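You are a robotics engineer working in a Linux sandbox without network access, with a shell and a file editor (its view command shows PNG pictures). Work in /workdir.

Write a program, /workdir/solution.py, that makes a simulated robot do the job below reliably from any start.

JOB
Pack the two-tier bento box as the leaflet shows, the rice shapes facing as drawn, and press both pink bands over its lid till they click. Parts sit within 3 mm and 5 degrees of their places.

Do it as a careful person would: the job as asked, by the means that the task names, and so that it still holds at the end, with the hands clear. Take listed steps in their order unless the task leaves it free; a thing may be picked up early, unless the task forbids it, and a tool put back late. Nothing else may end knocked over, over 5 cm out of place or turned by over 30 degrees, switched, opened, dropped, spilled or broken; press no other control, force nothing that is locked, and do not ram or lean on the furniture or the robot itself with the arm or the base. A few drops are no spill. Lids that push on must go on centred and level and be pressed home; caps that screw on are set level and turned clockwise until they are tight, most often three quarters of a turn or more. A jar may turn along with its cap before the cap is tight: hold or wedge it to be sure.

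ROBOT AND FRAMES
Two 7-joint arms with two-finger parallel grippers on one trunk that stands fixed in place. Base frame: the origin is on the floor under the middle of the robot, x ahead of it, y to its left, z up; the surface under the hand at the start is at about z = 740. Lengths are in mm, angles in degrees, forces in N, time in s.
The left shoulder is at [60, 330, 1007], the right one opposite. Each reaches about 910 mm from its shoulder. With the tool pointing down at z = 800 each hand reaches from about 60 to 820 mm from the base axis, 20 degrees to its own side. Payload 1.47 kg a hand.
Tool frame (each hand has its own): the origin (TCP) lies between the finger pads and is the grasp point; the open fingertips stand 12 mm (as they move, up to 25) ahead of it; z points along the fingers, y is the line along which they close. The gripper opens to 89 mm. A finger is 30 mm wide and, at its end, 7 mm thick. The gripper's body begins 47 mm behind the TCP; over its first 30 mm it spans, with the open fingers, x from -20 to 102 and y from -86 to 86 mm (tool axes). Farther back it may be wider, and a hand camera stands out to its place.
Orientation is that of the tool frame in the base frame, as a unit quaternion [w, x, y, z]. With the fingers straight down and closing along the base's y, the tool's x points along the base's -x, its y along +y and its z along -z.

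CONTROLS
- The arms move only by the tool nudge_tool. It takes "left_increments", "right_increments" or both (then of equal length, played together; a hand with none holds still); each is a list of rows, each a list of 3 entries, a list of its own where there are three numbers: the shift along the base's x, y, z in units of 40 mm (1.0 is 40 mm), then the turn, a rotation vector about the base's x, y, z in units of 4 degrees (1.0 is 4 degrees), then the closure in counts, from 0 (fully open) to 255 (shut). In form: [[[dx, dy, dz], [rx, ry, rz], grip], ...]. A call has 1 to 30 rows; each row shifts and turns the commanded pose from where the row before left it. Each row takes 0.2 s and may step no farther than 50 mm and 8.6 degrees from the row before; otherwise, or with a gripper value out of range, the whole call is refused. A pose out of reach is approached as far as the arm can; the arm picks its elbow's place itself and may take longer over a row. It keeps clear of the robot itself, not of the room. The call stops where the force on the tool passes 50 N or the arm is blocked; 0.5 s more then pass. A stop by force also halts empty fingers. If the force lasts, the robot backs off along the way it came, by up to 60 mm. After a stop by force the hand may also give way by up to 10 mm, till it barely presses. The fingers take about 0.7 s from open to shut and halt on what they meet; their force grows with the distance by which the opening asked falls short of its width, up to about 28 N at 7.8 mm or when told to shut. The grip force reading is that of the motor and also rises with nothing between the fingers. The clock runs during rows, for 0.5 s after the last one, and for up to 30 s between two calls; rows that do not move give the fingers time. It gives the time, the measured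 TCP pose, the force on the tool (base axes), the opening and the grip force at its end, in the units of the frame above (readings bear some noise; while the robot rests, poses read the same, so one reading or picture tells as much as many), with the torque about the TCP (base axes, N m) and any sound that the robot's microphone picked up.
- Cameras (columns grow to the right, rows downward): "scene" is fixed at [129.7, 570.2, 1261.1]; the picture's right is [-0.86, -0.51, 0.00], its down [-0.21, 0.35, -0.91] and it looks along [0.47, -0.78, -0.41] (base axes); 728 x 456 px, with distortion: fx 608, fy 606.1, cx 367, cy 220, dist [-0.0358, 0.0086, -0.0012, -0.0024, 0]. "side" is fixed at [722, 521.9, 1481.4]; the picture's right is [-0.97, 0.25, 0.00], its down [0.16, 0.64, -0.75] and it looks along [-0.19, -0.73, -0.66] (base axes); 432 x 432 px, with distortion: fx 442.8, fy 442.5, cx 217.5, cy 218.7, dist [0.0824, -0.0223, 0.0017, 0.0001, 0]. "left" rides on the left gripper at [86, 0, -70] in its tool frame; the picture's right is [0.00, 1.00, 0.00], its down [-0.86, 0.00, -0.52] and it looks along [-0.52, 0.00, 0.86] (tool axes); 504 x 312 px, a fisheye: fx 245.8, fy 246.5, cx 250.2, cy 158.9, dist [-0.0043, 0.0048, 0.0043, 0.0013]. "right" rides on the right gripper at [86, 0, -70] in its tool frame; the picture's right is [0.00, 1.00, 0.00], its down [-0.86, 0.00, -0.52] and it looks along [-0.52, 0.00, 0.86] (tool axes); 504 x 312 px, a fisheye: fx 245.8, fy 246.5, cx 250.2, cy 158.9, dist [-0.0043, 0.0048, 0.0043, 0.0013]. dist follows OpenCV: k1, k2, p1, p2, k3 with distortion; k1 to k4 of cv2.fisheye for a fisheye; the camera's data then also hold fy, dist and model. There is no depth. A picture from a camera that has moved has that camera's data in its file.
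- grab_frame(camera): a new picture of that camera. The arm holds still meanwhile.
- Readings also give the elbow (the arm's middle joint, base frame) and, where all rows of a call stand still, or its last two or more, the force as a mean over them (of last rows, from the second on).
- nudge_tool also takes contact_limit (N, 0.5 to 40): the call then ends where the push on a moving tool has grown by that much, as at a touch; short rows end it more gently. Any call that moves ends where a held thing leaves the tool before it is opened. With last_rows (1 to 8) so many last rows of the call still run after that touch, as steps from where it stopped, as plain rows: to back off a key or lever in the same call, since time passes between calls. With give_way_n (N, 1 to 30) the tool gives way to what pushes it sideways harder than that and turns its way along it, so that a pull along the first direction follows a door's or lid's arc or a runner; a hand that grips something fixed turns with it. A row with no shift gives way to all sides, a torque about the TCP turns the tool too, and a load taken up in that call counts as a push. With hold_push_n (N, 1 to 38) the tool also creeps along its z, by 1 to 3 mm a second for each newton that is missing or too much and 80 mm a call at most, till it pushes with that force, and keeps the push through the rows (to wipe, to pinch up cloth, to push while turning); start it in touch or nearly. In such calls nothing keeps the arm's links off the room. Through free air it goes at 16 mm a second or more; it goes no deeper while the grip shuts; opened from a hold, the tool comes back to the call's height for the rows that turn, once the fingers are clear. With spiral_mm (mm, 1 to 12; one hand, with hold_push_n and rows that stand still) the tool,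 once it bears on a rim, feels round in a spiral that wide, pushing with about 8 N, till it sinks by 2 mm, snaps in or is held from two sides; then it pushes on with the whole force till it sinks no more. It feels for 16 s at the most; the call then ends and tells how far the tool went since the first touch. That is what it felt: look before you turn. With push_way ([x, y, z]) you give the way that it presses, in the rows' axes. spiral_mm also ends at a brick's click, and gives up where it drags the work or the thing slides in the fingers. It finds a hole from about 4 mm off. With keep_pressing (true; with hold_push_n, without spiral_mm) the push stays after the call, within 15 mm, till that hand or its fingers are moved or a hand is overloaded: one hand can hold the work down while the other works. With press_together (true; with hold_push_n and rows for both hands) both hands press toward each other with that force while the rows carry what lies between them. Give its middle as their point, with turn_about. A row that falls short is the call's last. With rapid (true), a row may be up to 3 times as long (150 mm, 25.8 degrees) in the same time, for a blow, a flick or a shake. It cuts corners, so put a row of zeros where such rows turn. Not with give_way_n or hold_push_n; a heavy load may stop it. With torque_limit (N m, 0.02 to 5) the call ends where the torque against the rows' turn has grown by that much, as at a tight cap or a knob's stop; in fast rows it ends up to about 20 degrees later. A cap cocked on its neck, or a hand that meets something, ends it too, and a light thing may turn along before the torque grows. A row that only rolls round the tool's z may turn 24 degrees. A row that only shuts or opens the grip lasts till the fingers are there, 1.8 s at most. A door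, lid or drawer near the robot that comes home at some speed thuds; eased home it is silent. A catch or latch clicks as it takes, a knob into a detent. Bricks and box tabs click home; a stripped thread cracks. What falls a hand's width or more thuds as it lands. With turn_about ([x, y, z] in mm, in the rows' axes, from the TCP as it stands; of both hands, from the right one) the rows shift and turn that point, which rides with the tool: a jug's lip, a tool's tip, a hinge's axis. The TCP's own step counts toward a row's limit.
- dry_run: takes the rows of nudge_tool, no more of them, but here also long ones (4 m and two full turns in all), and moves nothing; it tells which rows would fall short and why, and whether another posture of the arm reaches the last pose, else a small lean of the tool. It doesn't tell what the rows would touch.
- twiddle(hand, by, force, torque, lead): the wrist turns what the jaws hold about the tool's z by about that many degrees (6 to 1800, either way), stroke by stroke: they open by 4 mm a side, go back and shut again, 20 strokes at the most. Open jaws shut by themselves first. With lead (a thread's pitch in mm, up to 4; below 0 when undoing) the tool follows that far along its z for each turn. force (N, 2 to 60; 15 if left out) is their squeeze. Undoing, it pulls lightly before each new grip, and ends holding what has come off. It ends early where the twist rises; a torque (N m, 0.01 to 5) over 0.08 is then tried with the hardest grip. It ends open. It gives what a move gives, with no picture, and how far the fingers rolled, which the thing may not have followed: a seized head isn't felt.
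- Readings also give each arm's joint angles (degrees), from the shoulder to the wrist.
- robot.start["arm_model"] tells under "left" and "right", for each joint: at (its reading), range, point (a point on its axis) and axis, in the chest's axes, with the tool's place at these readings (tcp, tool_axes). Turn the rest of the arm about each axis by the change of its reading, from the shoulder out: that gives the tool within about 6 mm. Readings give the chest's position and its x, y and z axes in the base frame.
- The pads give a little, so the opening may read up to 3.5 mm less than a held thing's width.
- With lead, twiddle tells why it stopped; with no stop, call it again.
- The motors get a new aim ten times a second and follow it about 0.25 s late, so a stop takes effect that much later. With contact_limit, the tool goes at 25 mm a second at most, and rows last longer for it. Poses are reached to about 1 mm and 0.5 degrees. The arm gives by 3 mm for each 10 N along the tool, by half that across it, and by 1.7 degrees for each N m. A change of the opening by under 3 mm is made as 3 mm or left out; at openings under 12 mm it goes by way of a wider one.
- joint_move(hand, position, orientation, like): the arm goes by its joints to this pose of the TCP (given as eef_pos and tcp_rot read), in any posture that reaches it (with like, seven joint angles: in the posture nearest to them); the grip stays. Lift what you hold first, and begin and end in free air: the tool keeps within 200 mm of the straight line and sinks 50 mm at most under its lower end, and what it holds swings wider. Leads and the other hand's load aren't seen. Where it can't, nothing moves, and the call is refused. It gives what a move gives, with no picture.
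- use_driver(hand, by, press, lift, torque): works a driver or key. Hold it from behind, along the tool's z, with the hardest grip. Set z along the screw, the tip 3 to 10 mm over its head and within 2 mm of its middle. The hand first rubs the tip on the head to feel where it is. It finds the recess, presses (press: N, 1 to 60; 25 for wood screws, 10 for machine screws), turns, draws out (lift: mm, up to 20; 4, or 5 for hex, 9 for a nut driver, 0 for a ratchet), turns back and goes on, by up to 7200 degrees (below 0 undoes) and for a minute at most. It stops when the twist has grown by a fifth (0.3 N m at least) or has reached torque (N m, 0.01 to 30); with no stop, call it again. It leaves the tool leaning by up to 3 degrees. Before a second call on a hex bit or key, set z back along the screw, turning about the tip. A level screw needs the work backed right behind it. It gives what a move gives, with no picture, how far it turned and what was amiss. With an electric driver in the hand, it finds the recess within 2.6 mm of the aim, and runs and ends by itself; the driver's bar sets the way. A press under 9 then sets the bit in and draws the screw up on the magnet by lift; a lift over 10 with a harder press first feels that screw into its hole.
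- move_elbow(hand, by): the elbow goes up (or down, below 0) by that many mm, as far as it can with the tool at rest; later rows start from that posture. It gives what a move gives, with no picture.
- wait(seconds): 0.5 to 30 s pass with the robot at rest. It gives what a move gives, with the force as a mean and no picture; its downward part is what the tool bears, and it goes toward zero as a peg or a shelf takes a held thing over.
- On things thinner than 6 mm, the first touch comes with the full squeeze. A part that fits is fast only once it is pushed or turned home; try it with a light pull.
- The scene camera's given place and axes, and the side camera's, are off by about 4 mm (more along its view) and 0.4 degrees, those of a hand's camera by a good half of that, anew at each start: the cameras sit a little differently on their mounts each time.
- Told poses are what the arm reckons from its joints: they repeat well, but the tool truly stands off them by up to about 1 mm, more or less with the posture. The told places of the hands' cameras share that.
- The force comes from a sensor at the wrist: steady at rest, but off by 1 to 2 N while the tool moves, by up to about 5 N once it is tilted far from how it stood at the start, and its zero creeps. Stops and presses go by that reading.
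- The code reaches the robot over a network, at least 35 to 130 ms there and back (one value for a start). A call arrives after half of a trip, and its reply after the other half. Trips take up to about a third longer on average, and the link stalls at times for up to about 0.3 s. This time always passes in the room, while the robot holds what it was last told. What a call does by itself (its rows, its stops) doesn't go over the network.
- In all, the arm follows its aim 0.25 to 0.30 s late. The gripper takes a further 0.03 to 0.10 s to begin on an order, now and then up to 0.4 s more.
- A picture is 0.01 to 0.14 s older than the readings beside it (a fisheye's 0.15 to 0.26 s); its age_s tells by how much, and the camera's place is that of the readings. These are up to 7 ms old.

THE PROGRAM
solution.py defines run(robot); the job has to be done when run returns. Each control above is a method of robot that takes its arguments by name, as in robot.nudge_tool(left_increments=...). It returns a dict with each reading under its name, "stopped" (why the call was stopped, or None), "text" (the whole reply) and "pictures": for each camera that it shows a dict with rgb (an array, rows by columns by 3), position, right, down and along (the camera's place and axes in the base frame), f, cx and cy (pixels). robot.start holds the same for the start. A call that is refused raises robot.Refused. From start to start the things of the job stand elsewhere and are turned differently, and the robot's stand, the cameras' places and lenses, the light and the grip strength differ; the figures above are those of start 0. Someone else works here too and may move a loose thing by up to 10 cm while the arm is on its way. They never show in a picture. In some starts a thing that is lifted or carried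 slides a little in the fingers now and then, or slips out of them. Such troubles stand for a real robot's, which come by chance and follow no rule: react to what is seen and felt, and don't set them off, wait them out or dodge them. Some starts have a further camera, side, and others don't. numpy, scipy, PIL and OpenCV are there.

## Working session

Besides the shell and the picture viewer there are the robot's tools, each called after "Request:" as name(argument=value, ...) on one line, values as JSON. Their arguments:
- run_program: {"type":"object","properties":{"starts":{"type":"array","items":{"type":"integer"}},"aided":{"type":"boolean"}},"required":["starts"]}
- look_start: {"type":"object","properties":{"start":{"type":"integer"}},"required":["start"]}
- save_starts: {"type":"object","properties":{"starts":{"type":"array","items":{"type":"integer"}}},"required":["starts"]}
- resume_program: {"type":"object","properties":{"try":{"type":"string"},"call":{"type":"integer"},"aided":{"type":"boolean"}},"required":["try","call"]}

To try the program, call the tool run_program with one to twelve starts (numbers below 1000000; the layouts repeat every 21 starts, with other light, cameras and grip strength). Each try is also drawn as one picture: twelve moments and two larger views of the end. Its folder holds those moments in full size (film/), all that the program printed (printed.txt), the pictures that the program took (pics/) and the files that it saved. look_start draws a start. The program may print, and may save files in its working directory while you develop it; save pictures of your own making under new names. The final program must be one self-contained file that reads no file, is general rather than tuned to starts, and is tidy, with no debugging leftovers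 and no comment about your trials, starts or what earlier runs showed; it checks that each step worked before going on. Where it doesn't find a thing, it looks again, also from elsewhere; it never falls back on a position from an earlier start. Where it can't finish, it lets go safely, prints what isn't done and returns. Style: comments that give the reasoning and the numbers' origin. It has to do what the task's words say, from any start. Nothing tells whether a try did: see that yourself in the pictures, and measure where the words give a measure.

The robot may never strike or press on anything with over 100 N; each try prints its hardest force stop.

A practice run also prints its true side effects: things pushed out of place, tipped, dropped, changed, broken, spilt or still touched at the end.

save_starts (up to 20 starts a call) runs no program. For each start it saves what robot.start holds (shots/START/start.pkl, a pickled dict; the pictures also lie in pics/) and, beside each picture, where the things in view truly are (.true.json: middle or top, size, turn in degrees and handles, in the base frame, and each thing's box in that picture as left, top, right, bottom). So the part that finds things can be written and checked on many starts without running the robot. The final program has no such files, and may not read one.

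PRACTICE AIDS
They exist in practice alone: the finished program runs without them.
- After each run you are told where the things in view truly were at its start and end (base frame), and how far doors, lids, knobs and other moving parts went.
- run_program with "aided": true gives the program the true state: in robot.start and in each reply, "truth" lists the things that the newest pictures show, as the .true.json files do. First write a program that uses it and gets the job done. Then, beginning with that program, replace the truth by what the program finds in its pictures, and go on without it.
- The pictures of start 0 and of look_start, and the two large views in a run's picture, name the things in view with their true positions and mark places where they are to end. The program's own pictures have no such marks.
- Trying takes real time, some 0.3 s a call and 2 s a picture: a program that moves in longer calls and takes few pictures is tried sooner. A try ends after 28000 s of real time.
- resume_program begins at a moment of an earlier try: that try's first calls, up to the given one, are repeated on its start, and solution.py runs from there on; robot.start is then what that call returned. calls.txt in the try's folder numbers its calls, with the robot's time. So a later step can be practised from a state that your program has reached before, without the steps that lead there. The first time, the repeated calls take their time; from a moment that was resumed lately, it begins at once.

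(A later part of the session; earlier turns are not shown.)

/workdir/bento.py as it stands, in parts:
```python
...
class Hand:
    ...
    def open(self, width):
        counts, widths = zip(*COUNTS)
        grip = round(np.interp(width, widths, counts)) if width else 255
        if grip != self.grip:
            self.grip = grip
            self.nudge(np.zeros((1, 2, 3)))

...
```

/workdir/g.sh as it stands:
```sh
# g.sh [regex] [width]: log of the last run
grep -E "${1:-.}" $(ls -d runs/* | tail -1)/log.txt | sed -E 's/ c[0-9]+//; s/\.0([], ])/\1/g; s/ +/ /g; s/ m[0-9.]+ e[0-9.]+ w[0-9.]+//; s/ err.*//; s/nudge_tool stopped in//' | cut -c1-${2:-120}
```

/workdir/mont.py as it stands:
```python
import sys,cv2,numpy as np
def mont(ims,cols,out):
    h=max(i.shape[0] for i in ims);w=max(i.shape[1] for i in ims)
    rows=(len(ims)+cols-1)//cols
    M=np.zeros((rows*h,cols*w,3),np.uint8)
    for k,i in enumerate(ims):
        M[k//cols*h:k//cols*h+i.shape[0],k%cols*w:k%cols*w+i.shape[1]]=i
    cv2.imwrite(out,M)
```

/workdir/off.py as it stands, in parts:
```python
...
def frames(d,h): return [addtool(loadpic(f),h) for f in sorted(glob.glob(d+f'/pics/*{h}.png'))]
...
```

```bash
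cd /workdir && awk '{t=$1+0} t>=840&&t<=1335' runs/060_start99/log.txt | sed -E 's/\.0([], ])/\1/g; s/ +/ /g; s/nudge_tool stopped in row//; s/the commanded pose is now the measured one//' | cut -c1-170
```

```text
846s c575 p84 stack 299.8,-49.3,779 y-90.2 t0 m0.30 e0.46 w0.38 | true [301, -49, 804] y-90 t0 err [-1.2 -0.3 0.5] dy-0.2
846s c575 p84 load 23.2 0 | true [314, 10, 858] y138 t1 err [-0.1 -0.9 -0.2]
852s c578 p84 release 278.5,8.8,790.3 y164.8 t0.1 [-1. 0.2 -0.5] 0.2
854s c580 p84 weak 14 13.1 0.0
859s c585 p85 stack 300.5,-48.5,779 y-90.1 t0 m0.22 e0.39 w0.36 | true [301, -49, 804] y-90 t0 err [-0.5 0.5 0.5] dy-0.1
859s c585 p85 RESULT cup [0.9 0. ] -0.8,-0.4,0 y-0 t0 m0.62 e0.61 w0.57 true [-0.9 -0.6] y229 t0 z789.0
859s c585 p85 == meatball (-56.7, 21.5, 14)
859s c585 p85 == cup (-57, 21.5, 10)
861s c588 p86 stack 300.3,-48.6,779 y-90 t0 m0.19 e0.38 w0.36 | true [301, -49, 804] y-90 t0 err [-0.7 0.4 0.5] dy-0.0
861s c588 p86 RESULT cup [0.6 0. ] -0.3,0.5,0 y-0 t0 m0.59 e0.58 w0.55 true [-1. 0.5] y-47 t0 z789.0
874s c597 p88 locate meatball 850,-491.3,740 y-0 t0 m0.39 | true [851, -491, 753] y61 t76 err [-1. -0.3 -0.3]
874s c597 p88 ASIDE meatball
874s c597 p88 take right 842.6,-487,774.1 y150 t33 [38. 26.4 23.9 34. ]
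890s c605 p89 hover 849.9,-491.1,740 y-0 t0 m0.34 e0.48 w0.34 | true [851, -491, 753] y61 t76 err [-1.1 -0.1 -0.3]
891s c606 p89 ..  1 (right hand): the held thing left the tool;  [([843.2, -487.4, 774.3], [0.5, 0.4, -0.4])]
892s c607 p89 grip 24.8 1.4 [ 0.6 0.4 -0.3]
902s c612 p89 drift [ 16.1 4. -23.4 -0.1 22.3 0.8 -12.1] elbow 51 gap 174 off 0.6
915s c619 p89 load 24.8 1.5 
917s c620 p89 release 380.3,-347.3,741 y-59.9 t0.3 [-0.1 0.6 -0.6] 1.2
919s c622 p89 weak 34 33.7 0.0
931s c631 p91 locate meatball 378.9,-347.6,740 y-59.9 t0 m0.36 | true [379, -349, 753] y1 t76 err [-0.1 1.4 -0.3]
931s c631 p91 take right 378.9,-347.6,781.5 y-134.9 t0 [38. 24.4 21.6 24.8]
937s c637 p92 hover 379.1,-348.1,739.9 y-59.9 t0 m0.18 e0.24 w0.19 | true [379, -349, 753] y1 t76 err [ 0.1 0.9 -0.3]
942s c642 p92 ..  1 (right hand): the held thing left the tool;  [([379.2, -348, 783.4], [-0.3, 0.3, 0.8])]
943s c643 p92 weak 21.6 22.9 1.1
946s c646 p92 grip 21.2 5 [-0.5 -0.1 2.5]
962s c656 p93 stack 300.5,-49.1,779 y-90 t0 m0.19 e0.36 w0.30 | true [301, -49, 804] y-90 t0 err [-0.5 -0.1 0.5] dy0.0
962s c656 p93 load 22 0.1 | true [380, -348, 753] y1 t76 err [-57.9 355.7 108.3]
967s c659 p93 release 321.8,7.6,794.1 y75.2 t0.1 [-0.1 0.4 -0.7] 0.1
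970s c661 p93 weak 24.8 24.8 0.0
979s c668 p94 stack 301,-47.4,779 y-89.9 t0 m0.56 e0.71 w0.67 | true [301, -48, 804] y-90 t0 err [0. 0.6 0.5] dy0.1
984s c671 p95 stack 300.8,-48.4,779 y-90.2 t0 m0.59 e0.69 w0.53 | true [301, -48, 804] y-90 t0 err [-0.2 -0.4 0.5] dy-0.2
988s c674 p96 stack 300.7,-48.3,779 y-89.9 t0 m0.22 e0.49 w0.32 | true [301, -48, 804] y-90 t0 err [-0.3 -0.3 0.5] dy0.1
988s c674 p96 RESULT meatball None 0,0,0 y0 t0 mo0.07 true [356.9 56.8] y91 t76 z731.0
988s c674 p96 SETBACK the meatball is not in its place m0.56 e0.61 w0.57
990s c676 p96 == meatball (-56.7, 21.5, 14)
990s c676 p96 == cup (-57, 21.5, 10)
992s c679 p97 stack 300.9,-48.1,779 y-89.9 t0 m0.23 e0.51 w0.36 | true [301, -48, 804] y-90 t0 err [-0.1 -0.1 0.5] dy0.1
992s c679 p97 RESULT cup [0.7 0. ] 0.2,0.7,0 y-0 t0 m0.57 e0.58 w0.51 true [0. 0.6] y-47 t0 z789.0
1019s c698 p102 locate meatball 379.9,-347.1,740 y0 t0 m0.39 | true [380, -348, 753] y1 t76 err [-0.1 0.9 -0.3]
1019s c698 p102 take right 379.9,-347.1,781.5 y-120 t0 [38. 24.4 21.6 24.8]
1025s c704 p103 hover 379.6,-347.4,739.9 y0 t0 m0.24 e0.33 w0.24 | true [380, -348, 753] y1 t76 err [-0.4 0.6 -0.3]
1035s c714 p103 weak 21.6 23.2 0.3
1038s c717 p103 weak 20.900000000000002 21.2 0.9
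1038s c717 p103 grip 21.2 0.9 [-0.6 0.4 1.6]
1054s c727 p104 stack 300.3,-47.9,779 y-90 t0 m0.18 e0.35 w0.28 | true [301, -48, 804] y-90 t0 err [-0.7 0.1 0.5] dy0.0
1054s c727 p104 load 21.2 0 | true [379, -347, 753] y1 t76 err [-57.1 355.5 107.8]
1059s c730 p104 release 321.1,9.1,794.4 y120 t0.3 [-0.2 0.5 -0.4] 0.0
1061s c732 p104 weak 24.8 24.8 0.0
1070s c739 p105 stack 301.3,-46.2,779 y-89.9 t0 m0.60 e0.74 w0.69 | true [301, -47, 804] y-90 t0 err [0.3 0.8 0.5] dy0.1
1076s c742 p106 stack 301.1,-47.3,779 y-90.2 t0 m0.55 e0.66 w0.50 | true [301, -47, 804] y-90 t0 err [ 0.1 -0.3 0.5] dy-0.2
1080s c745 p107 stack 301.2,-46.9,779 y-89.9 t0 m0.23 e0.50 w0.33 | true [301, -47, 804] y-90 t0 err [0.2 0.1 0.5] dy0.1
1080s c745 p107 RESULT meatball None 0,0,0 y-0 t0 mo0.07 true [356.9 55.7] y91 t76 z731.0
1080s c745 p107 SETBACK the meatball is not in its place m0.55 e0.60 w0.54
1082s c747 p107 == meatball (-56.7, 21.5, 14)
1082s c747 p107 == cup (-57, 21.5, 10)
1084s c750 p108 stack 301.1,-47,779 y-89.9 t0 m0.24 e0.54 w0.40 | true [301, -47, 804] y-90 t0 err [0.1 0. 0.5] dy0.1
1084s c750 p108 RESULT cup [0.8 0. ] 0.4,0.7,0 y0 t0 m0.59 e0.58 w0.54 true [0. 0.6] y-47 t0 z789.0
1110s c769 p113 locate meatball 379.7,-347.4,740 y-0 t0 m0.37 | true [379, -347, 753] y1 t76 err [ 0.7 -0.4 -0.3]
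1110s c769 p113 take right 379.7,-347.4,781.5 y-120 t0 [38. 24.4 21.6 24.8]
1116s c775 p114 hover 378.9,-347.1,739.9 y-0 t0 m0.23 e0.33 w0.26 | true [379, -347, 753] y1 t76 err [-0.1 -0.1 -0.3]
1122s c781 p114 weak 21.6 22.3 0.9
1125s c784 p114 weak 20.900000000000002 21.2 0.4
1128s c787 p114 weak 20.200000000000003 20.3 0.4
1129s c788 p114 SETBACK the jaws missed the meatball m0.23 e0.33 w0.26
1131s c790 p114 == meatball (-56.7, 21.5, 14)
1131s c790 p114 == cup (-57, 21.5, 10)
1136s c794 p115 stack 300.6,-45.8,779 y-89.8 t0 m0.17 e0.39 w0.30 | true [301, -47, 804] y-90 t0 err [-0.4 1.2 0.5] dy0.2
1136s c794 p115 RESULT cup [1.1 0. ] 0.9,0.7,0 y0 t0 m0.52 e0.52 w0.48 true [0.1 0.7] y-47 t0 z789.0
1165s c818 p122 locate meatball 380.2,-347.1,740 y0 t0 m0.35 | true [379, -347, 753] y1 t76 err [ 1.2 -0.1 -0.3]
1165s c818 p122 take right 380.2,-347.1,781.5 y60 t0 [38. 24.4 21.6 24.8]
1170s c823 p123 hover 380,-347.2,739.9 y0 t0 m0.28 e0.36 w0.27 | true [379, -347, 753] y1 t76 err [ 1. -0.2 -0.4]
1180s c833 p123 weak 21.6 20.9 0.6
1183s c835 p123 ..  1 (right hand): the force on the tool passed its limit at 50 N (the readings are from after the stop);  [([381.3, -348.1, 785.1], [-0.8, 0.6, 0.7])]
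1184s c836 p123 grip 20.3 2.8 [-0.5 0. 0. ]
1199s c846 p124 stack 300.2,-46.9,779 y-90.2 t0 m0.22 e0.42 w0.38 | true [301, -47, 804] y-90 t0 err [-0.8 0.1 0.5] dy-0.2
1199s c846 p124 load 20.3 2.1 | true [322, 11, 862] y114 t64 err [-0.6 -0.1 -1. ]
1204s c849 p124 release 321.3,9.7,793.5 y119.7 t0.1 [-0.3 0.5 -1.2] 1.8
1206s c851 p124 weak 24.8 24.8 0.0
1216s c858 p125 stack 301.4,-45.6,779 y-89.8 t0 m0.60 e0.75 w0.69 | true [301, -46, 804] y-90 t0 err [0.4 0.4 0.5] dy0.2
1221s c861 p126 stack 301,-46.9,779 y-90.2 t0 m0.50 e0.63 w0.49 | true [301, -46, 804] y-90 t0 err [-0. -0.9 0.5] dy-0.2
1225s c864 p127 stack 301.2,-46.5,779 y-89.9 t0 m0.25 e0.56 w0.42 | true [301, -46, 804] y-90 t0 err [ 0.2 -0.5 0.5] dy0.1
1225s c864 p127 RESULT meatball [2. 0.] -2,-0.4,0 y-0 t0 mo0.32 true [-2.3 -0.4] y211 t76 z785.0
1225s c864 p127 stack 301.4,-45.6,779 y-89.8 t0 m0.58 e0.74 w0.69 | true [301, -46, 804] y-90 t0 err [0.4 0.4 0.5] dy0.2
1225s c864 p127 RESULT cup [0.9 0. ] 0.8,0.4,0 y-0 t0 m0.52 e0.62 w0.52 true [1.1 0.7] y-47 t0 z789.0
1225s c864 p127 LIFT meatball True
1228s c866 p127 point meatball left 20.9 322.3,11.2,834.5 y0.2 t0.0
1229s c868 p128 stack 300.6,-45.9,779 y-90 t0 m0.23 e0.38 w0.34 | true [301, -46, 804] y-90 t0 err [-0.4 0.1 0.5] dy0.0
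1233s c870 p128 ..  10 (left hand): touch [([321.6, 10.7, 839.1], [-0.6, -0.6, 0.2])]
1235s c872 p128 weak 25 24.8 0.0
1236s c873 p128 hover 321.7,12.8,793 y-90 t0 m0.23 e0.38 w0.34 | true [322, 13, 806] y121 t76 err [-0.3 -0.2 -0.2]
1249s c887 p128 grip 23.9 6.8 [-0.4 -0.5 -0.1]
1255s c892 p129 stack 300.7,-46.2,779 y-89.8 t0 m0.27 e0.43 w0.40 | true [301, -46, 804] y-90 t0 err [-0.3 -0.2 0.5] dy0.2
1255s c892 p129 load 23.9 6.4 | true [323, 12, 864] y122 t77 err [-1.5 -0.8 -2.7]
1260s c895 p129 release 321.7,11.1,793.7 y-89.8 t0.4 [-0.6 -0.4 0. ] 7.0
1264s c899 p129 weak 26.2 25.6 0.1
1268s c904 p130 stack 301.1,-44.1,779 y-89.7 t0 m0.23 e0.42 w0.35 | true [301, -45, 804] y-90 t0 err [0.1 0.9 0.5] dy0.3
1272s c907 p131 stack 301,-44.4,779 y-89.6 t0 m0.17 e0.42 w0.18 | true [301, -45, 804] y-90 t0 err [-0. 0.6 0.5] dy0.4
1277s c910 p132 stack 301.5,-44.5,779 y-89.7 t0 m0.29 e0.45 w0.43 | true [301, -45, 804] y-90 t0 err [0.5 0.5 0.5] dy0.3
1277s c910 p132 RESULT meatball [3.2 0. ] -0.2,3.2,0 y-0 t0 mo0.32 true [-1.2 2.8] y229 t93 z786.0
1277s c910 p132 stack 301.1,-44.1,779 y-89.7 t0 m0.24 e0.42 w0.35 | true [301, -45, 804] y-90 t0 err [0.1 0.9 0.5] dy0.3
1277s c910 p132 stack 301,-44.4,779 y-89.6 t0 m0.17 e0.42 w0.17 | true [301, -45, 804] y-90 t0 err [-0. 0.6 0.5] dy0.4
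1277s c910 p132 stack 301.5,-44.5,779 y-89.7 t0 m0.29 e0.45 w0.44 | true [301, -45, 804] y-90 t0 err [0.5 0.5 0.5] dy0.3
1277s c910 p132 RESULT cup [2.2 0. ] 2,1.1,0 y-0 t0 m0.57 e0.68 w0.58 true [2.1 0.8] y-46 t0 z789.0
1277s c910 p132 LIFT meatball False
1279s c912 p132 point meatball left 21.2 325.8,12.3,834.5 y-179.7 t0.0
1280s c914 p133 stack 300.6,-44.9,779 y-89.6 t0 m0.22 e0.39 w0.35 | true [301, -45, 804] y-90 t0 err [-0.4 0.1 0.5] dy0.4
1286s c918 p133 weak 25 24.5 0.0
1287s c919 p133 hover 324.8,12.1,793 y-89.6 t0 m0.22 e0.39 w0.35 | true [325, 13, 806] y139 t93 err [-0.2 -0.9 -0.2]
1297s c929 p133 weak 21.6 21.6 0.8
1300s c932 p133 grip 22 3.1 [-0.3 -0.9 1.5]
1301s c933 p133 ..  3 (left hand): the held thing left the tool;  [([324.7, 11.7, 849.1], [-0.6, -0.6, -0.1])]
1301s c933 p133 SETBACK the left hand did not get there (stopped in row 3 (left hand m0.22 e0.39 w0.35
1304s c935 p133 load 20.3 0.1 
1305s c936 p133 SETBACK the meatball has slipped out m0.22 e0.39 w0.35
1307s c938 p133 == meatball (-56.7, 21.5, 14)
1307s c938 p133 == cup (-57, 21.5, 10)
1309s c941 p134 stack 301.3,-44.6,779 y-89.6 t0 m0.28 e0.44 w0.43 | true [301, -44, 804] y-89 t0 err [ 0.3 -0.6 0.5] dy-0.6
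1313s c944 p135 stack 301,-45.1,779 y-89.3 t0 m0.18 e0.47 w0.19 | true [301, -44, 804] y-89 t0 err [ 0. -1.1 0.5] dy-0.3
1317s c947 p136 stack 301.2,-44.5,779 y-89.5 t0 m0.26 e0.44 w0.38 | true [301, -44, 804] y-89 t0 err [ 0.2 -0.5 0.5] dy-0.5
1317s c947 p136 RESULT cup [3.4 0. ] 2.6,2.2,0 y-0 t0 m0.51 e0.56 w0.48 true [3.2 2. ] y-47 t0 z789.0
1317s c947 p136 DRAG cup
1317s c947 p136 SETBACK the fingertips have no room on the cup m0.51 e0.56 w0.48
1319s c949 p136 == meatball (-56.7, 21.5, 14)
1319s c949 p136 == cup (-57, 21.5, 10)
1322s c952 p137 stack 301.2,-44.6,779 y-89.5 t0 m0.25 e0.44 w0.37 | true [301, -44, 804] y-89 t0 err [ 0.2 -0.6 0.5] dy-0.5
1325s c955 p138 stack 300.8,-45.3,779 y-89.5 t0 m0.18 e0.44 w0.17 | true [301, -44, 804] y-89 t0 err [-0.2 -1.3 0.5] dy-0.5
1330s c958 p139 stack 301,-44.7,779 y-89.6 t0 m0.29 e0.44 w0.42 | true [301, -44, 804] y-89 t0 err [ 0. -0.7 0.5] dy-0.6
1330s c958 p139 RESULT cup [3.1 0. ] 2.2,2.1,0 y-0 t0 m0.52 e0.65 w0.53 true [3.2 1.9] y-47 t0 z789.0
1330s c958 p139 DRAG cup
1330s c958 p139 SETBACK the fingertips have no room on the cup m0.52 e0.65 w0.53
1332s c960 p139 == meatball (-56.7, 21.5, 14)
1332s c960 p139 == cup (-57, 21.5, 10)
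1334s c963 p140 stack 301.1,-45,779 y-89.6 t0 m0.26 e0.42 w0.41 | true [301, -44, 804] y-89 t0 err [ 0.1 -1. 0.5] dy-0.6
```

```bash
cd /workdir && awk '{t=$1+0} t>=1380&&t<=1900' runs/060_start95/log.txt | sed -E 's/\.0([], ])/\1/g; s/ +/ /g; s/nudge_tool stopped in row//; s/the commanded pose is now the measured one//' | cut -c1-170; ls runs/060_start95 runs/060_start95/film
```

```text
1384s c967 p134 hover 801,-174.3,740.2 y87.7 t0 m0.40 e0.50 w0.49 | true [800, -175, 760] y-92 t0 err [ 1. 0.7 -0.3] dy-0.3
1386s c969 p134 grip 47.9 27.3 [0.4 0.1 1.1]
1403s c979 p135 stack 319.3,-42.5,779 y-90.6 t0 m0.25 e0.42 w0.39 | true [320, -43, 804] y-90 t0 err [-0.7 0.5 0.5] dy-0.6
1403s c979 p135 load 47.9 28.1 | true [356, -43, 867] y90 t0 err [-1.5 -0.2 0.3] dy-0.6
1408s c982 p135 ..  4 (right hand): touch [([326.1, -41.6, 871.4], [0.5, -0.2, 0.7])]
1408s c982 p135 release 320.1,-41.4,824 y-90.6 t0.2 [ 0.5 -0.2 0.7] 28.4
1410s c984 p135 weak 58 58.4 0.1
1414s c989 p136 stack 319.9,-40.4,824 y-89.8 t0 m0.07 e0.15 w0.02 | true [321, -42, 843] y90 t0 err [-1.1 1.6 0.5] dy0.2
1414s c989 p136 RESULT lid [0. 0.] 0,0,0 y-0 t0 m0.07 e0.15 w0.02 true [0. 0.] y180 t0 z824.0
1414s c989 p136 == band (-55.3, 0, -74)
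1421s c995 p138 locate band 517.9,-155.3,740 y94.5 t0 m0.63 
1421s c995 p138 take right 517.9,-155.3,860 y-175.5 t0 [40 22 0 28]
1428s c1001 p139 hover 518.5,-155,739.7 y94.2 t0 m0.69 e0.80 w0.73 
1430s c1003 p139 grip 22.1 27.5 [ 0.4 -0.2 1.4]
1434s c1006 p139 ..  4 (right hand): the held thing left the tool;  [([521.9, -125.7, 937.2], [0.5, -0.3, 1.1])]
1434s c1006 p139 SETBACK the right arm stopped on its way (stopped in row 4 (right ha m0.69 e0.80 w0.73
1436s c1008 p139 load 0 20.8 
1438s c1009 p139 SETBACK the band has slipped out m0.69 e0.80 w0.73
1440s c1011 p139 == band (-55.3, 0, -74)
1480s c1033 p146 locate band 525.9,-92,751 y-91.1 t90 m0.76 
1480s c1033 p146 ASIDE band
1480s c1033 p146 take right 473.8,-147,778.6 y-91.1 t0 [24 4 0 16]
1491s c1039 p147 hover 525.7,-91.7,750.8 y-91.2 t90 m0.68 e0.78 w0.75 
1493s c1041 p147 grip 4.3 26.2 [ 0.3 -0.3 0.9]
1518s c1055 p147 load 4.3 25.8 
1521s c1056 p147 ..  8 (right hand): touch [([431.1, -271.9, 778.1], [0.5, -0.3, 1.4])]
1521s c1056 p147 release 380.2,-328.4,750.6 y90.2 t90.1 [ 0.5 -0.3 1.4] 25.8
1523s c1058 p147 weak 16 15.8 0.1
1541s c1073 p151 locate band 380.1,-327.3,751 y89.9 t90 m0.67 
1541s c1073 p151 ASIDE band
1541s c1073 p151 take right 329.2,-257.8,774.6 y89.9 t33 [24 4 0 16]
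1552s c1080 p152 hover 380.2,-327.6,750.7 y89.9 t90 m0.65 e0.77 w0.72 
1554s c1082 p152 grip 4.3 26.1 [ 0.4 -0.2 1.7]
1570s c1092 p152 load 4.3 25.2 
1572s c1093 p152 release 379.9,-328.1,740 y-135 t0.2 [0.2 0. 3.1] 26.1
1574s c1095 p152 weak 16 15.8 0.0
1587s c1105 p154 locate band 380.4,-327.9,740 y-134.7 t0 m0.70 
1587s c1105 p154 take right 380.4,-327.9,860 y-44.7 t0 [40 22 0 28]
1595s c1111 p155 hover 379.5,-327.3,739.7 y-134.9 t0 m0.80 e0.92 w0.88 
1598s c1113 p155 grip 22.1 27.3 [0.5 0.1 1.6]
1613s c1123 p156 stack 320.8,-41.5,824 y-90.2 t0 m0.06 e0.16 w0.00 | true [321, -42, 843] y90 t0 err [-0.2 0.5 0.5] dy-0.2
1613s c1123 p156 load 22.1 28.1 
1623s c1127 p156 ..  1 (right hand): touch [([320.8, 13.6, 870], [0.7, -0.2, 1.3])]
1627s c1132 p156 .. nudge_tool snap [([320.2, 13.4, 868.9], [-1.3, -2.1, 20.5])]
1629s c1133 p156 PRESS True [ 0.2 0.3 -0.2][-0. -1. 10.] [ 0.2 0. -0.4][-1. -1. 18.] [-0.5 -0.2 -1.1][ 1. 0. -1.] [-0.6 -0.2 -1.1][-1. -2. 20.]
1629s c1133 p156 release 321.3,14.4,749 y-90.2 t0.5 [ 0.6 0.2 -1.1] 28.4
1631s c1135 p156 weak 28 28.1 0.0
1636s c1140 p157 stack 320.5,-41.3,824 y-90.9 t0 m0.09 e0.21 w0.02 | true [321, -42, 843] y90 t0 err [-0.5 0.7 0.5] dy-0.9
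1636s c1140 p157 RESULT band [0.4 0.8] 0.4,-0,0 y0.8 t0 m0.41 e0.60 w0.46 
1636s c1140 p157 == band (55.3, 0, -74)
1734s c1222 p180 SETBACK the band is not to be seen m0.00 e0.03 w0.03
1736s c1224 p180 == band (55.3, 0, -74)
1844s c1309 p203 SETBACK the band is not to be seen m0.00 e0.02 w0.02
1846s c1311 p203 == band (55.3, 0, -74)
runs/060_start95:
calls.txt
film
film.png
frames.pkl
log.txt
pics
printed.txt
solution.py

runs/060_start95/film:
00_0s.png
01_49s.png
02_161s.png
03_249s.png
04_381s.png
05_718s.png
06_887s.png
07_1220s.png
08_1502s.png
09_1851s.png
10_2523s.png
11_2744s.png
```

```bash
cd /workdir && head -3 runs/060_start95/log.txt | cut -c1-500; cat rv.py | head -60; python - <<'E'
import pickle,numpy as np
fr=pickle.load(open('runs/060_start95/frames.pkl','rb'))
for n in (13,60,100,137,157,158):
    print(n,[(k,p[:3,3].round(),) for k,p in fr[n-1]['things'] if k=='band'])
E
```

```text
60s c48 p12 survey wall -548.0 leaf [ 862. -389.] tray:0.43 box:0.62 tier:0.68 lid:0.35 band:0.68 band:0.61 divider:0.42 divider:0.38 divider:0.34 divider:0.38 roll:0.78 roll:0.66 pot:0.54 heart:0.78 heart:0.71 triangle:0.57 fish cake:0.49 cup:0.75 cup:0.69 tomato:0.78 meatball:0.49 rack:0.00
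100s c55 p14  locate box 669.4,-175.1,740.0 y90.0 t0.0 m0.67 | true [670.0, -175.0, 763.0] y-90.0 t0 err [-0.6 -0.1 -0.5] dy-0.0
100s c55 p14  ASIDE box
# rv.py: pictures of a run of the real program
import sys,glob,pickle,cv2,numpy as np
from bento import *
from mont import mont
from off import draw,kind_of
np.set_printoptions(precision=1,suppress=True,linewidth=200)
class Run:
    def __init__(s,name):
        s.d=glob.glob(f'runs/{name}*')[0] if '_' not in name else f"runs/{name.split('_')[0]}_start{name.split('_')[1]}"
        s.F={f['n']:f for f in pickle.load(open(s.d+'/frames.pkl','rb'))}
        s.files=[f for f in sorted(glob.glob(s.d+'/pics/*.png'),key=lambda f:int(f.split('/')[-1].split('_')[0])) if '/000_' not in f]
        s.last={}
        for f in s.F.values(): s.last[f['side']]=f
    def frame(s,n): return dict(s.F[n],rgb=cv2.imread(s.files[n-1])[:,:,::-1].copy())
    def pic(s,n):
        f=s.frame(n);l=s.last[f['side']];return Picture(f,l['mount'],l['white'])
    def things(s,n): return [Thing(k,p) for k,p in s.F[n]['things']]
    def truth(s,n):
        out=[]
        for t in s.F[n]['truth'] or []:
            k=kind_of(t['name'])
            if k is None: continue
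            sh=SHAPES[k];th=Thing(k,shift(*t['centre'])@turn(z=t['yaw'])@shift(0,-4.1*(k=='triangle'),-sh.height/2));th.t=t;out.append(th)
        return out
def zoom(p,things,c,r=60,k=3,others=None,g=.8):
    M=np.array([[k,0,-(c[0]-r)*k],[0,k,-(c[1]-r)*k]],float)
    im=cv2.warpAffine(np.clip(p.rgb,0,255).astype(np.uint8)[:,:,::-1].copy(),M,(int(2*r*k),int(2*r*k)),flags=cv2.INTER_CUBIC)
    im=(255*(im/255.)**g).astype(np.uint8)
    for t in things:
        for _,pts,n in visible_outline(t,t.pose,p,[o for o in (others or things) if o is not t and o.kind not in('leaflets','tray')]):
            for u in p.pixels(pts)@M[:,:2].T+M[:,2]: cv2.circle(im,tuple(np.round(u).astype(int)),1,(255,255,0),-1)
    return im
class Fake:
    class Refused(Exception): pass
    def __init__(s,st): s.start=pickle.load(open(f'shots/{st}/start.pkl','rb'))
def job_at(R,n):
    j=Job(Fake(0));F=R.F[n];W=j.world;W.things=R.things(n);W.wall=F['wall'];W.left=F['left'];W.floor=TABLE;W.sill.pose=shift(y=W.wall)
    for h in j.hands:
        if h.side==F['side']: h.joints=F['joints'];h.tool=h.aim=F['tool'];h.opening=F['opening'];j.hand=h
        h.mount=R.last[h.side]['mount']
    o=j.hand.other;o.joints=o.posture(REST[o.side])[0];o.tool=o.aim=REST[o.side];o.settle()
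    return j
if __name__=='__main__':
    R=Run(sys.argv[1]);ims=[]
    k=float(sys.argv[2])
    for n in map(int,sys.argv[4:]):
        p=R.pic(n);im=draw(p,[t for t in R.things(n) if t.kind not in('leaflets','tray')],k if k>1 else 1)
        cv2.putText(im,str(n),(2,14),0,.5,(0,255,255),1);ims.append(im if k>=1 else cv2.resize(im,None,fx=k,fy=k,interpolation=cv2.INTER_AREA))
    mont(ims,int(sys.argv[3]),'v/a.png')
13 [('band', array([ 518., -155.,  740.])), ('band', array([ 520., -207.,  740.]))]
60 [('band', array([ 518., -155.,  740.])), ('band', array([ 520., -207.,  740.]))]
100 [('band', array([ 518., -155.,  740.])), ('band', array([ 520., -207.,  740.]))]
137 [('band', array([ 518., -155.,  740.])), ('band', array([ 520., -207.,  740.]))]
157 [('band', array([321.,  14., 750.])), ('band', array([ 520., -207.,  740.]))]
158 [('band', array([321.,  14., 750.])), ('band', array([ 520., -207.,  740.]))]
```

View /workdir/runs/060_start95/film.png

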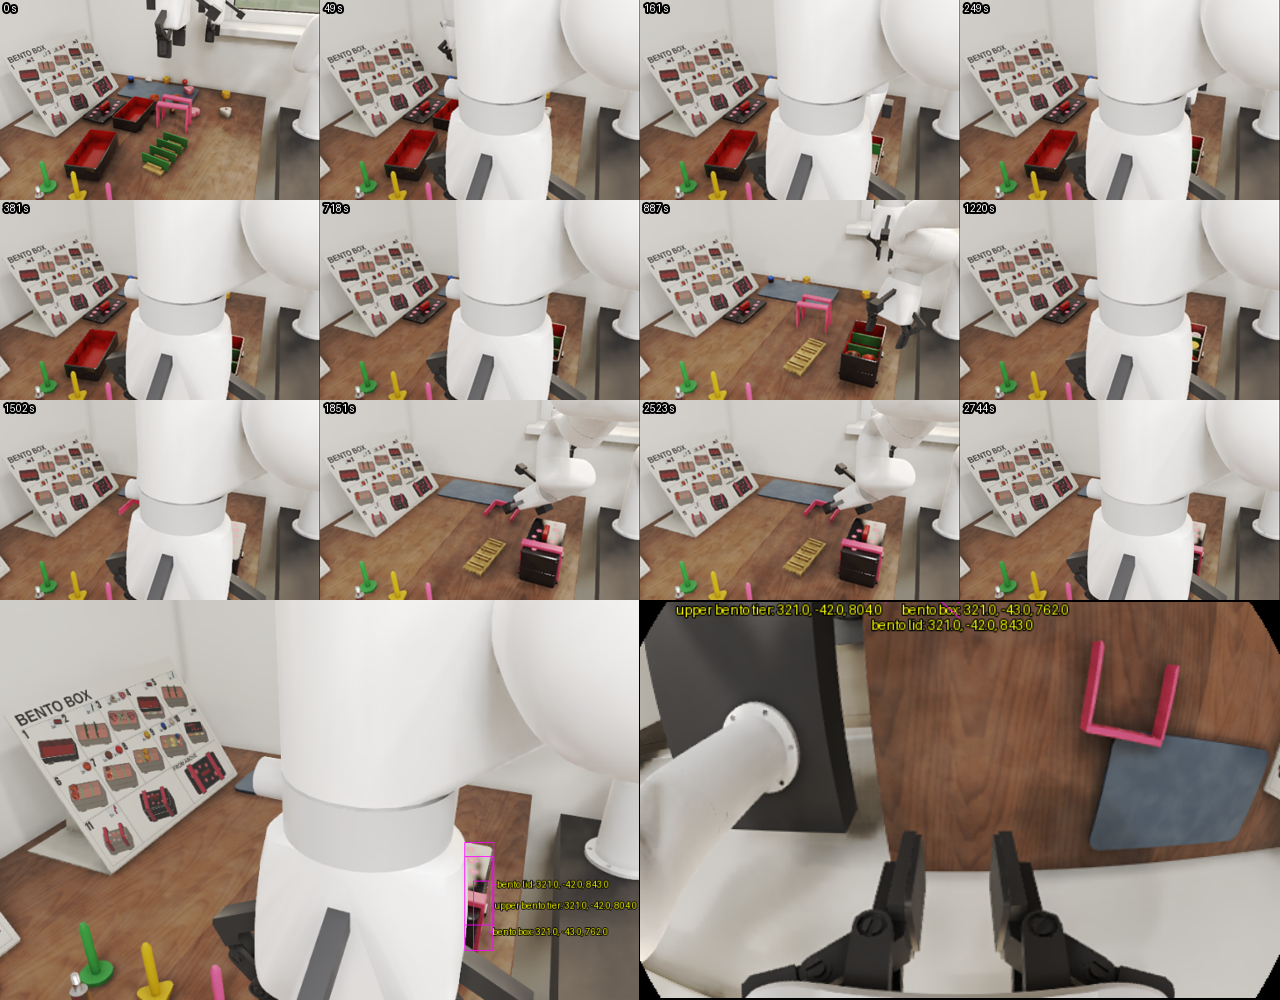

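```bash
cd /workdir && cat src/d_world.py
```

```text
# ------------------------------------------------------------------------------ finding things

CELL = 2.0
# In this order, so that what is large and plain is known before what could be mistaken for it.
KIT = (['tray'], ['box', 'tier'], ['lid'], ['band'] * 2, ['divider'] * 4, ['roll'] * 2, ['pot'], ['heart'] * 2,
       ['triangle', 'fish cake'], ['cup'] * 2, ['tomato'], ['meatball'])
# Kinds of much the same colour.
ALIKE = (['box', 'tier', 'lid', 'tomato'], ['band', 'heart'], ['triangle', 'fish cake'], ['roll', 'rack'],
         ['cup', 'meatball'])


def cells(x_range, y_range):
    return np.stack(np.meshgrid(np.arange(*x_range, CELL), np.arange(*y_range, CELL), indexing='ij'), -1)


def section(grid, heights, pictures, image_of, known=()):
    """The mean of what the pictures show at a layer of points, and its weight. Inside a part all
    pictures agree on its colour. Pixels that show known things are left out."""
    points = np.dstack([grid, np.broadcast_to(heights, grid.shape[:2])]).astype(np.float32)
    total = weight = np.zeros(grid.shape[:2])
    for picture in pictures:
        mask = picture.clear.copy()
        for thing in known:
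            floor = thing.kind in ('box', 'tier', 'tray')
            for piece in thing.shape.solids[floor:5]:
                picture.paint(mask, carry(thing.pose, piece), 0, 2)
        pixels = picture.pixels(points)
        steep = sample(mask, pixels) * unit(points - picture.eye)[..., 2] ** 2
        total, weight = total + steep * sample(image_of(picture), pixels), weight + steep
    return total / (weight + 1e-6), ramp(weight, 0, 1)


def stencils(shape, pose):
    """A turned shape's section from above, and a ring round it."""
    size = int(np.hypot(shape.radius, shape.height / 2) / CELL) + 8
    inside = np.zeros((2 * size + 1, 2 * size + 1), np.uint8)
    for colour, piece in shape.looks:
        if colour == shape.looks[0][0] and (piece[:, 2].max() >= shape.section or tilt_of(pose) > 50):
            corners = (carry(pose, piece - shape.middle)[:, 1::-1] / CELL + size) * 16
            cv2.fillConvexPoly(inside, cv2.convexHull(np.round(corners).astype(np.int32)), 1, shift=4)
    away = ndimage.distance_transform_edt(1 - inside) * CELL
    return inside.astype(np.float32), ((away > 4) & (away < 13)).astype(np.float32)


def spots(shape, grid, share, weight, count, side=None):
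    """The best places and turns in a section for a shape that stands, or lies on a side:
    (contrast, x, y, yaw)."""
    yaws = np.arange(0, (shape.repeat or 1) if side is None else 360, min(30, 400 / shape.radius))
    both, contrasts = np.dstack([share * weight, weight]).astype(np.float32), []
    for yaw in yaws:
        inside, ring = (cv2.filter2D(both, -1, s / s.sum(), borderType=cv2.BORDER_CONSTANT)
                        for s in stencils(shape, turn(z=yaw) if side is None else turn(z=yaw) @ side))
        contrasts.append(inside[..., 0] / (.7 * inside[..., 1] + .3) - ring[..., 0] / (ring[..., 1] + .05))
    contrast = np.max(contrasts, 0)
    i, j = np.nonzero((contrast >= ndimage.maximum_filter(contrast, 11)) & (contrast > .04))
    return [(contrast[i[k], j[k]], *grid[i[k], j[k]], yaws[np.argmax([c[i[k], j[k]] for c in contrasts])])
            for k in np.argsort(-contrast[i, j])[:count]]


def step_in(profile, width):
    """The index at which a profile rises most."""
    return np.argmax(np.convolve(np.pad(profile, width, 'edge'), np.repeat([1, -1], width), 'valid'))


def warmth(picture):
    """Wood is much redder than it is blue, wall and paper are not."""
    return ramp(np.log((picture.rgb[..., 0] + 8) / (picture.rgb[..., 2] + 8)), .05, .35).astype(np.float32)


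def credit(result):
    """A thing is taken to lean or to lie only if that fits clearly better."""
    return (result.merit * result.outlined) ** .5 * np.interp(tilt_of(result.pose), (0, 18, 50), (1, .95, .9))


def sides(thing):
    """The sides that a thing may lie on. Food may have tumbled before the job began."""
    if not thing.fallen:
        return list(thing.shape.sides) * (thing.kind in FOOD)
    return list(thing.shape.sides) + [OVER] * (thing.kind in ('cup', 'pot'))


def nearest(pictures, point, count):
    pictures = [picture for picture in pictures if picture.shows(point)]
    return sorted(pictures, key=lambda picture: np.linalg.norm(picture.eye - point))[:count]


class World:
    def __init__(self):
        self.reset()

    def reset(self):
        # Until the table has been surveyed, the hands keep well over it and well off the wall.
        self.wall, self.floor, self.left = -460.0, TABLE + 140, -np.inf
        self.things, self.sill = [Thing('leaflets', shift(850, -600, TABLE))], Thing('sill', shift(y=self.wall))

    def of(self, *kinds):
        return [thing for thing in self.things if thing.kind in kinds]

    @contextmanager
    def without(self, things):
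        everything, self.things = self.things, [thing for thing in self.things if thing not in things]
        try:
            yield
        finally:
            self.things = everything

    def area(self):
        """Where things are searched for. Once the kit is known, that is wherever a part may roll."""
        return ((225, 990), (self.wall, self.left)) if self.floor == TABLE else ((270, 990), (self.wall, 330))

    def mark_left(self):
        """Wherever parts of the kit stand, the hands have to go."""
        self.left = max([self.left] + [thing.skin[2][1] + 12 for thing in self.things[1:]])

    def between(self, point):
        """The things that might hide a point, without the one that it lies in."""
        return [thing for thing in self.things if 20 < np.linalg.norm(thing.middle - point) < 200]

    def ground(self, xy, without=None):
        """The height of what a thing would stand on there."""
        xy = np.asarray(xy, float)[..., :2]
        height = np.full(xy.shape[:-1], TABLE)
        for thing in self.of('tray', 'rack', 'box', 'tier'):
            if thing is not without:
                floor = thing.shape.bounds[0, 1]
                inside = (np.abs((xy - thing.pose[:2, 3]) @ thing.pose[:2, :2]) < floor[:2]).all(-1)
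                height = np.where(inside, np.maximum(height, thing.pose[2, 3] + floor[2]), height)
        return height

    def perch(self, thing, points):
        """By how much a thing's points have to be raised to lie on top of all that is under them."""
        low, high = points[:, :2].min(0) - 3, points[:, :2].max(0) + 3
        tops = np.full(((high - low) // 3 + 1).astype(int), TABLE)
        for other in self.things:
            under, first, last = other.skin
            if other is not thing and (first[:2] < high).all() and (last[:2] > low).all():
                under = under[((under[:, :2] > low) & (under[:, :2] < high)).all(1)]
                np.maximum.at(tops, tuple(((under[:, :2] - low) // 3).astype(int).T), under[:, 2])
        return (tops[tuple(((points[:, :2] - low) // 3).astype(int).T)] - points[:, 2]).max()

    def leaflet_gap(self, x, y, z):
        front, right = self.things[0].pose[:2, 3]
        return np.maximum(.866 * (front - x) + .5 * (z - TABLE), np.maximum(right - y, z - 1005))

    def room_gap(self, points):
        """How far points stay from the table, the wall and its window sill, the leaflets' plane
        and the robot's trunk."""
        x, y, z = np.moveaxis(points, -1, 0)
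        _, low, high = self.sill.skin
        sill = np.linalg.norm(points - np.clip(points, low, high), axis=-1)
        sill, leaflets = np.where(sill > 0, sill, -10), self.leaflet_gap(x, y, z)
        trunk = np.hypot(np.maximum(x - 20, 0), np.maximum(np.abs(y) - 150, 0)) - 90
        # The nearest of the other people's things have a low foot, and their handle in its middle.
        foreign = np.maximum(self.left + 14 * (z > TABLE + 30) - y, z - TABLE - 115)
        return np.minimum.reduce([z - self.floor, y - self.wall, sill, leaflets, foreign,
                                  np.where(z < 1150, trunk, np.inf)])

    def gap(self, pose, boxes, ignore, limit):
        """How far boxes at a pose stay from the room and the things, up to a limit."""
        corners = carry(pose, box_corners(boxes))
        gap = min(limit, self.room_gap(corners).min())
        low, high = corners.min(1) - limit, corners.max(1) + limit
        for thing in self.things + [self.sill]:
            points, first, last = thing.skin
            near = ((low < last) & (high > first)).all(1)
            if thing not in ignore and near.any():
                points = points[((points > low[near].min(0)) & (points < high[near].max(0))).all(1)]
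                points = carry(inverse(pose), points)[:, None]
                outside = np.maximum(boxes[near, 0] - points, points - boxes[near, 1])
                gaps = np.linalg.norm(np.maximum(outside, 0), axis=2) + np.minimum(outside.max(2), 0)
                gap = gaps.min(initial=gap)
        return gap

    def find_wall(self, pictures):
        """The wall on the right stands 17 mm behind the edge of the wood."""
        grid = cells((330, 800), (-720, -380))
        wood, weight = section(grid, TABLE, pictures, warmth)
        wood = (wood * weight).sum(0) / (weight.sum(0) + 1)
        self.wall = grid[0, step_in(np.maximum.accumulate(wood), 6), 1] - CELL / 2 - 17
        self.sill.pose = shift(y=self.wall)

    def find_leaflets(self, pictures):
        grid = cells((800, 980), (self.wall + 37, self.wall + 577))
        paper, _ = section(grid, TABLE + 3, pictures, lambda picture: np.log(picture.rgb[..., 2] + 8))
        front = step_in(np.median(paper[:, 100:], 1), 3)
        # Its end is the first rise that lasts for 60 mm: pale food is shorter, and farther on
        # the tier may hide a piece of it.
        foot = ndimage.grey_opening(np.median(paper[front:front + 5], 0), 30)
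        right = step_in(np.maximum.accumulate(foot), 6)
        self.things[0].pose = shift(*grid[front, right] - CELL, TABLE)

    def find_left(self, pictures):
        """Left of the kit stand other people's things, gaily coloured and up to 110 mm high."""
        grid = cells((450, 830), (self.left, self.left + 200))
        gay, weight = section(grid, TABLE + 8, pictures, lambda picture: np.maximum.reduce(
            [picture.share(colour) for colour in ('green', 'yellow', 'pink', 'blue')]), self.things)
        self.left = grid[0, (ndimage.uniform_filter(gay * weight, 5) > .5).any(0).argmax(), 1]

    def add_rack(self, pictures):
        """The dividers stand in a row in a rack, 8 mm over the table."""
        dividers = self.of('divider')
        middle = np.mean([divider.pose[:2, 3] for divider in dividers], 0)
        self.things.append(Thing('rack', shift(*middle, TABLE) @ turn(z=yaw_of(dividers[0].pose))))
        for divider in dividers:
            divider.pose = self.explain(divider, pictures, *divider.pose[:2, 3], yaw_of(divider.pose)).pose

    def clear_places(self, thing, near, rotation):
        """Three places on the table with room round them for a thing: (x, y, cost)."""
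        grid = np.mgrid[300:741:20, self.wall + 140:self.left - 90:20].reshape(2, -1).T
        others = cKDTree(np.vstack([other.skin[0][::5, :2] for other in self.things if other is not thing]))
        outline = carry(rotation, thing.shape.skin[::len(thing.shape.skin) // 60])[:, :2]
        room = others.query(grid[:, None] + outline, distance_upper_bound=100)[0].min(1)
        # Fingers need 65 mm round a part; a band is so tall that it would meet the knuckles too.
        wanted = 95 if thing.kind == 'band' else 65
        cost, places = np.maximum(wanted - room, 0) / 8 + np.linalg.norm(grid - near, axis=1) / 80, []
        # Close under a shoulder the arm is folded up too tightly to lean the hand.
        cost += sum(np.maximum(320 - np.linalg.norm(grid - at[:2], axis=1), 0) for at in SHOULDER.values()) / 10
        for _ in range(3):
            places.append((*grid[cost.argmin()], cost.min()))
            cost[np.linalg.norm(grid - places[-1][:2], axis=1) < 70] = np.inf
        return places

    def set_down(self, thing, pose):
        """The pose raised or lowered until the thing rests on the ground; by the tray's edge
        that may be either of two heights. What has fallen may also rest on other things."""
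        low = carry(pose, thing.shape.corners)[:, 2].min()
        around = carry(pose, thing.shape.middle)[:2] + [(0, 0), (12, 0), (-12, 0), (0, 12), (0, -12)]
        rises = list(np.unique(self.ground(around, thing)) - low)
        # Astride the box, a band hangs 8 mm over the table.
        if thing.fallen and thing.kind == 'band':
            rises.append(TABLE + 8 - low)
        if thing.fallen and (perch := self.perch(thing, carry(pose, thing.shape.skin))) not in rises:
            rises.append(perch)
        return [shift(z=rise) @ pose for rise in rises]

    def at_rest(self, thing, pose):
        """The pose into which a thing sinks when it is let go: onto the side that is lowest."""
        shape = thing.shape
        ways = itertools.product([np.eye(4), *shape.sides, OVER], shape.symmetries)
        side, symmetry = min(ways, key=lambda way: round(tilt_of(pose @ way[1] @ way[0].T)))
        level = turn(z=yaw_of(pose @ symmetry @ side.T)) @ side
        return self.set_down(thing, shift(*carry(pose, shape.middle)) @ level @ shift(*-shape.middle))[0]

    def fit(self, thing, start, pictures, freedom, reaches=NARROW):
        """A fit among the known things. What is in the tier also fits, smaller and farther off,
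        under the tier's floor, so a fit under the ground is worth nothing."""
        result = fit(thing, start, pictures, self.things, freedom, reaches)
        middle = carry(result.pose, thing.shape.middle)
        return result if middle[2] > self.ground(middle, thing) or thing.kind not in FOOD else Fit(result.pose)

    def refine(self, thing, start, pictures):
        """Fits a thing from a start. A divider may lean by 18 degrees in the rack's wide slots.
        Food may lean from the table onto the tray's edge, so it is tried with a free tilt too; a
        small tilt is put down to the fit."""
        if thing.kind == 'divider' and tilt_of(start) < 50:
            top = shift(*carry(start, 25 * UP)) @ turn(z=yaw_of(start))
            return max((self.fit(thing, pose, pictures, STANDING) for lean in (0, -18, 18)
                        for pose in self.set_down(thing, top @ turn(y=lean) @ shift(z=-25))), key=credit)
        if thing.kind not in FOOD or thing.kind in BALLS or tilt_of(start) > 50:
            return self.fit(thing, start, pictures, STANDING)
        free = self.fit(thing, start, pictures, FREE)
        upright = shift(*carry(free.pose, thing.shape.middle)) @ turn(z=yaw_of(free.pose))
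        standing = max((self.fit(thing, pose, pictures, STANDING, NARROW[1:])
                        for pose in self.set_down(thing, upright @ shift(*-thing.shape.middle))),
                       key=lambda result: result.merit)
        around, lowest = carry(free.pose, thing.shape.corners * 1.6), carry(free.pose, thing.shape.corners)[:, 2].min()
        propped = np.ptp(self.ground(around)) > 0 and abs(lowest - TABLE) < 4.5
        return free if propped and 8 < tilt_of(free.pose) < 45 and free.merit > 1.05 * standing.merit else standing

    def explain(self, thing, pictures, x, y, yaw):
        """The best fit for a thing at a spot: standing, lying or, if it fell among others, askew."""
        shape = thing.shape
        standing = [turn(z=yaw + more) for more in range(0, shape.repeat * (thing.kind in FOOD) or 1, 40)]
        lying = [turn(z=yaw + more) @ side for more in range(0, 360, 30) for side in sides(thing)]
        pictures = nearest(pictures, np.array([x, y, TABLE + shape.section]), 8)

        def best(turns, count):
            rough = [self.fit(thing, start, pictures[:3], ROUGH, (9, 6, 3, 2)) for t in turns
                     for start in self.set_down(thing, shift(x, y) @ t @ shift(*-shape.middle))]
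            return sorted(rough, key=lambda result: -result.merit)[:count]

        roughs = best(standing, 3) + best(lying, 1 + 2 * thing.fallen)
        starts = [start for rough in roughs for start in self.set_down(thing, rough.pose)]
        # The pot's bright cap leads the fit, and its dull body may be on either side of that or on top.
        if thing.kind == 'pot':
            for start in [start for start in starts if tilt_of(start) > 50]:
                starts.append(self.at_rest(thing, start @ about(23 * UP, OVER)))
                starts += self.set_down(thing, shift(*carry(start, 23 * UP)) @ OVER) * thing.fallen
        level = max((self.refine(thing, start, pictures) for start in starts), key=credit)
        if not thing.fallen or self.gap(shift(z=12) @ level.pose, shape.bounds, (thing,), 10) >= 10:
            return level
        askew = max((self.fit(thing, rough.pose, pictures, FREE, (12, 9, 9, 6, 4, 2.5, 2, 2))
                     for rough in roughs), key=lambda result: result.merit)
        return askew if askew.merit > 1.2 * level.merit else level

    def sightings(self, kind, pictures, area, count, fallen=False):
        """What looks like a thing of a kind in an area (x and y ranges) and is not known yet,
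        the likeliest first. The leaflet's drawings of the parts seem to lie behind it."""
        shape, grid, places, found = SHAPES[kind], cells(*area), [], []
        floors = [self.ground(grid) if kind in FOOD or fallen and kind == 'divider' else TABLE]
        known = self.things
        if fallen:
            # It may lie on a rim or on the lid, or in front of things that are of another colour.
            floors += [TABLE + 45, TABLE + 90]
            known = [thing for thing in known if any({kind, thing.kind} <= set(alike) for alike in ALIKE + ([kind],))]
        # Food that lies looks much like food that stands; a divider or a band does not.
        for side, floor in itertools.product([None] + list(shape.sides[:fallen and kind not in FOOD]), floors):
            heights = floor + (shape.section if side is None else np.ptp(carry(side, shape.corners)[:, 2]))
            share, weight = section(grid, heights, pictures, lambda p: p.share(shape.looks[0][0]), known)
            share *= self.leaflet_gap(*grid.transpose(2, 0, 1), heights) > 0
            places += spots(shape, grid, share, weight, count, side)
        places = sorted(places, reverse=True)[:count]
        for contrast, x, y, yaw in places:
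            if contrast > .45 * places[0][0]:
                thing = Thing(kind, shift(x, y, TABLE))
                thing.fallen = fallen
                best = self.explain(thing, pictures, x, y, yaw)
                # Other people's things on the left include some that look much like food.
                thing.pose, thing.score = best.pose, best.merit * (.4 if kind in FOOD and y > self.left else 1)
                taken = any(np.linalg.norm(other.middle - thing.middle) < 16 and other.kind not in ('tray', 'rack')
                            and .75 < other.shape.radius / shape.radius < 1.33 for other in self.things)
                if thing.score > .04 and self.leaflet_gap(*thing.middle) > 0 and not taken:
                    found.append(thing)
        return sorted(found, key=lambda thing: -thing.score)

    def search(self, kinds, pictures):
        """Kinds that share a colour are searched for together: the best sharing out of the spots wins."""
        options = {kind: [None] + self.sightings(kind, pictures, self.area(), len(kinds) + 3) for kind in set(kinds)}
        choices = ([thing for thing in choice if thing] for choice in itertools.product(*map(options.get, kinds)))
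        return max((choice for choice in choices
                    if all(np.linalg.norm(a.middle - b.middle) > 22 for a, b in itertools.combinations(choice, 2))),
                   key=lambda choice: sum(thing.score for thing in choice))

    def search_again(self, thing, pictures, place, within):
        """The likeliest poses, round a place, of a thing that is no longer where it was."""
        area = [(max(low, min(at, high) - within), min(high, max(at, low) + within))
                for (low, high), at in zip(self.area(), place)]
        with self.without([thing]):
            return [sighting.pose for sighting in self.sightings(thing.kind, pictures, area, 4, thing.fallen)[:2]]
```

```bash
cd /workdir && python rv.py 060_95 0.8 3 158 160 161 163 164 165 166 167 168
```

```text
(no output)
```

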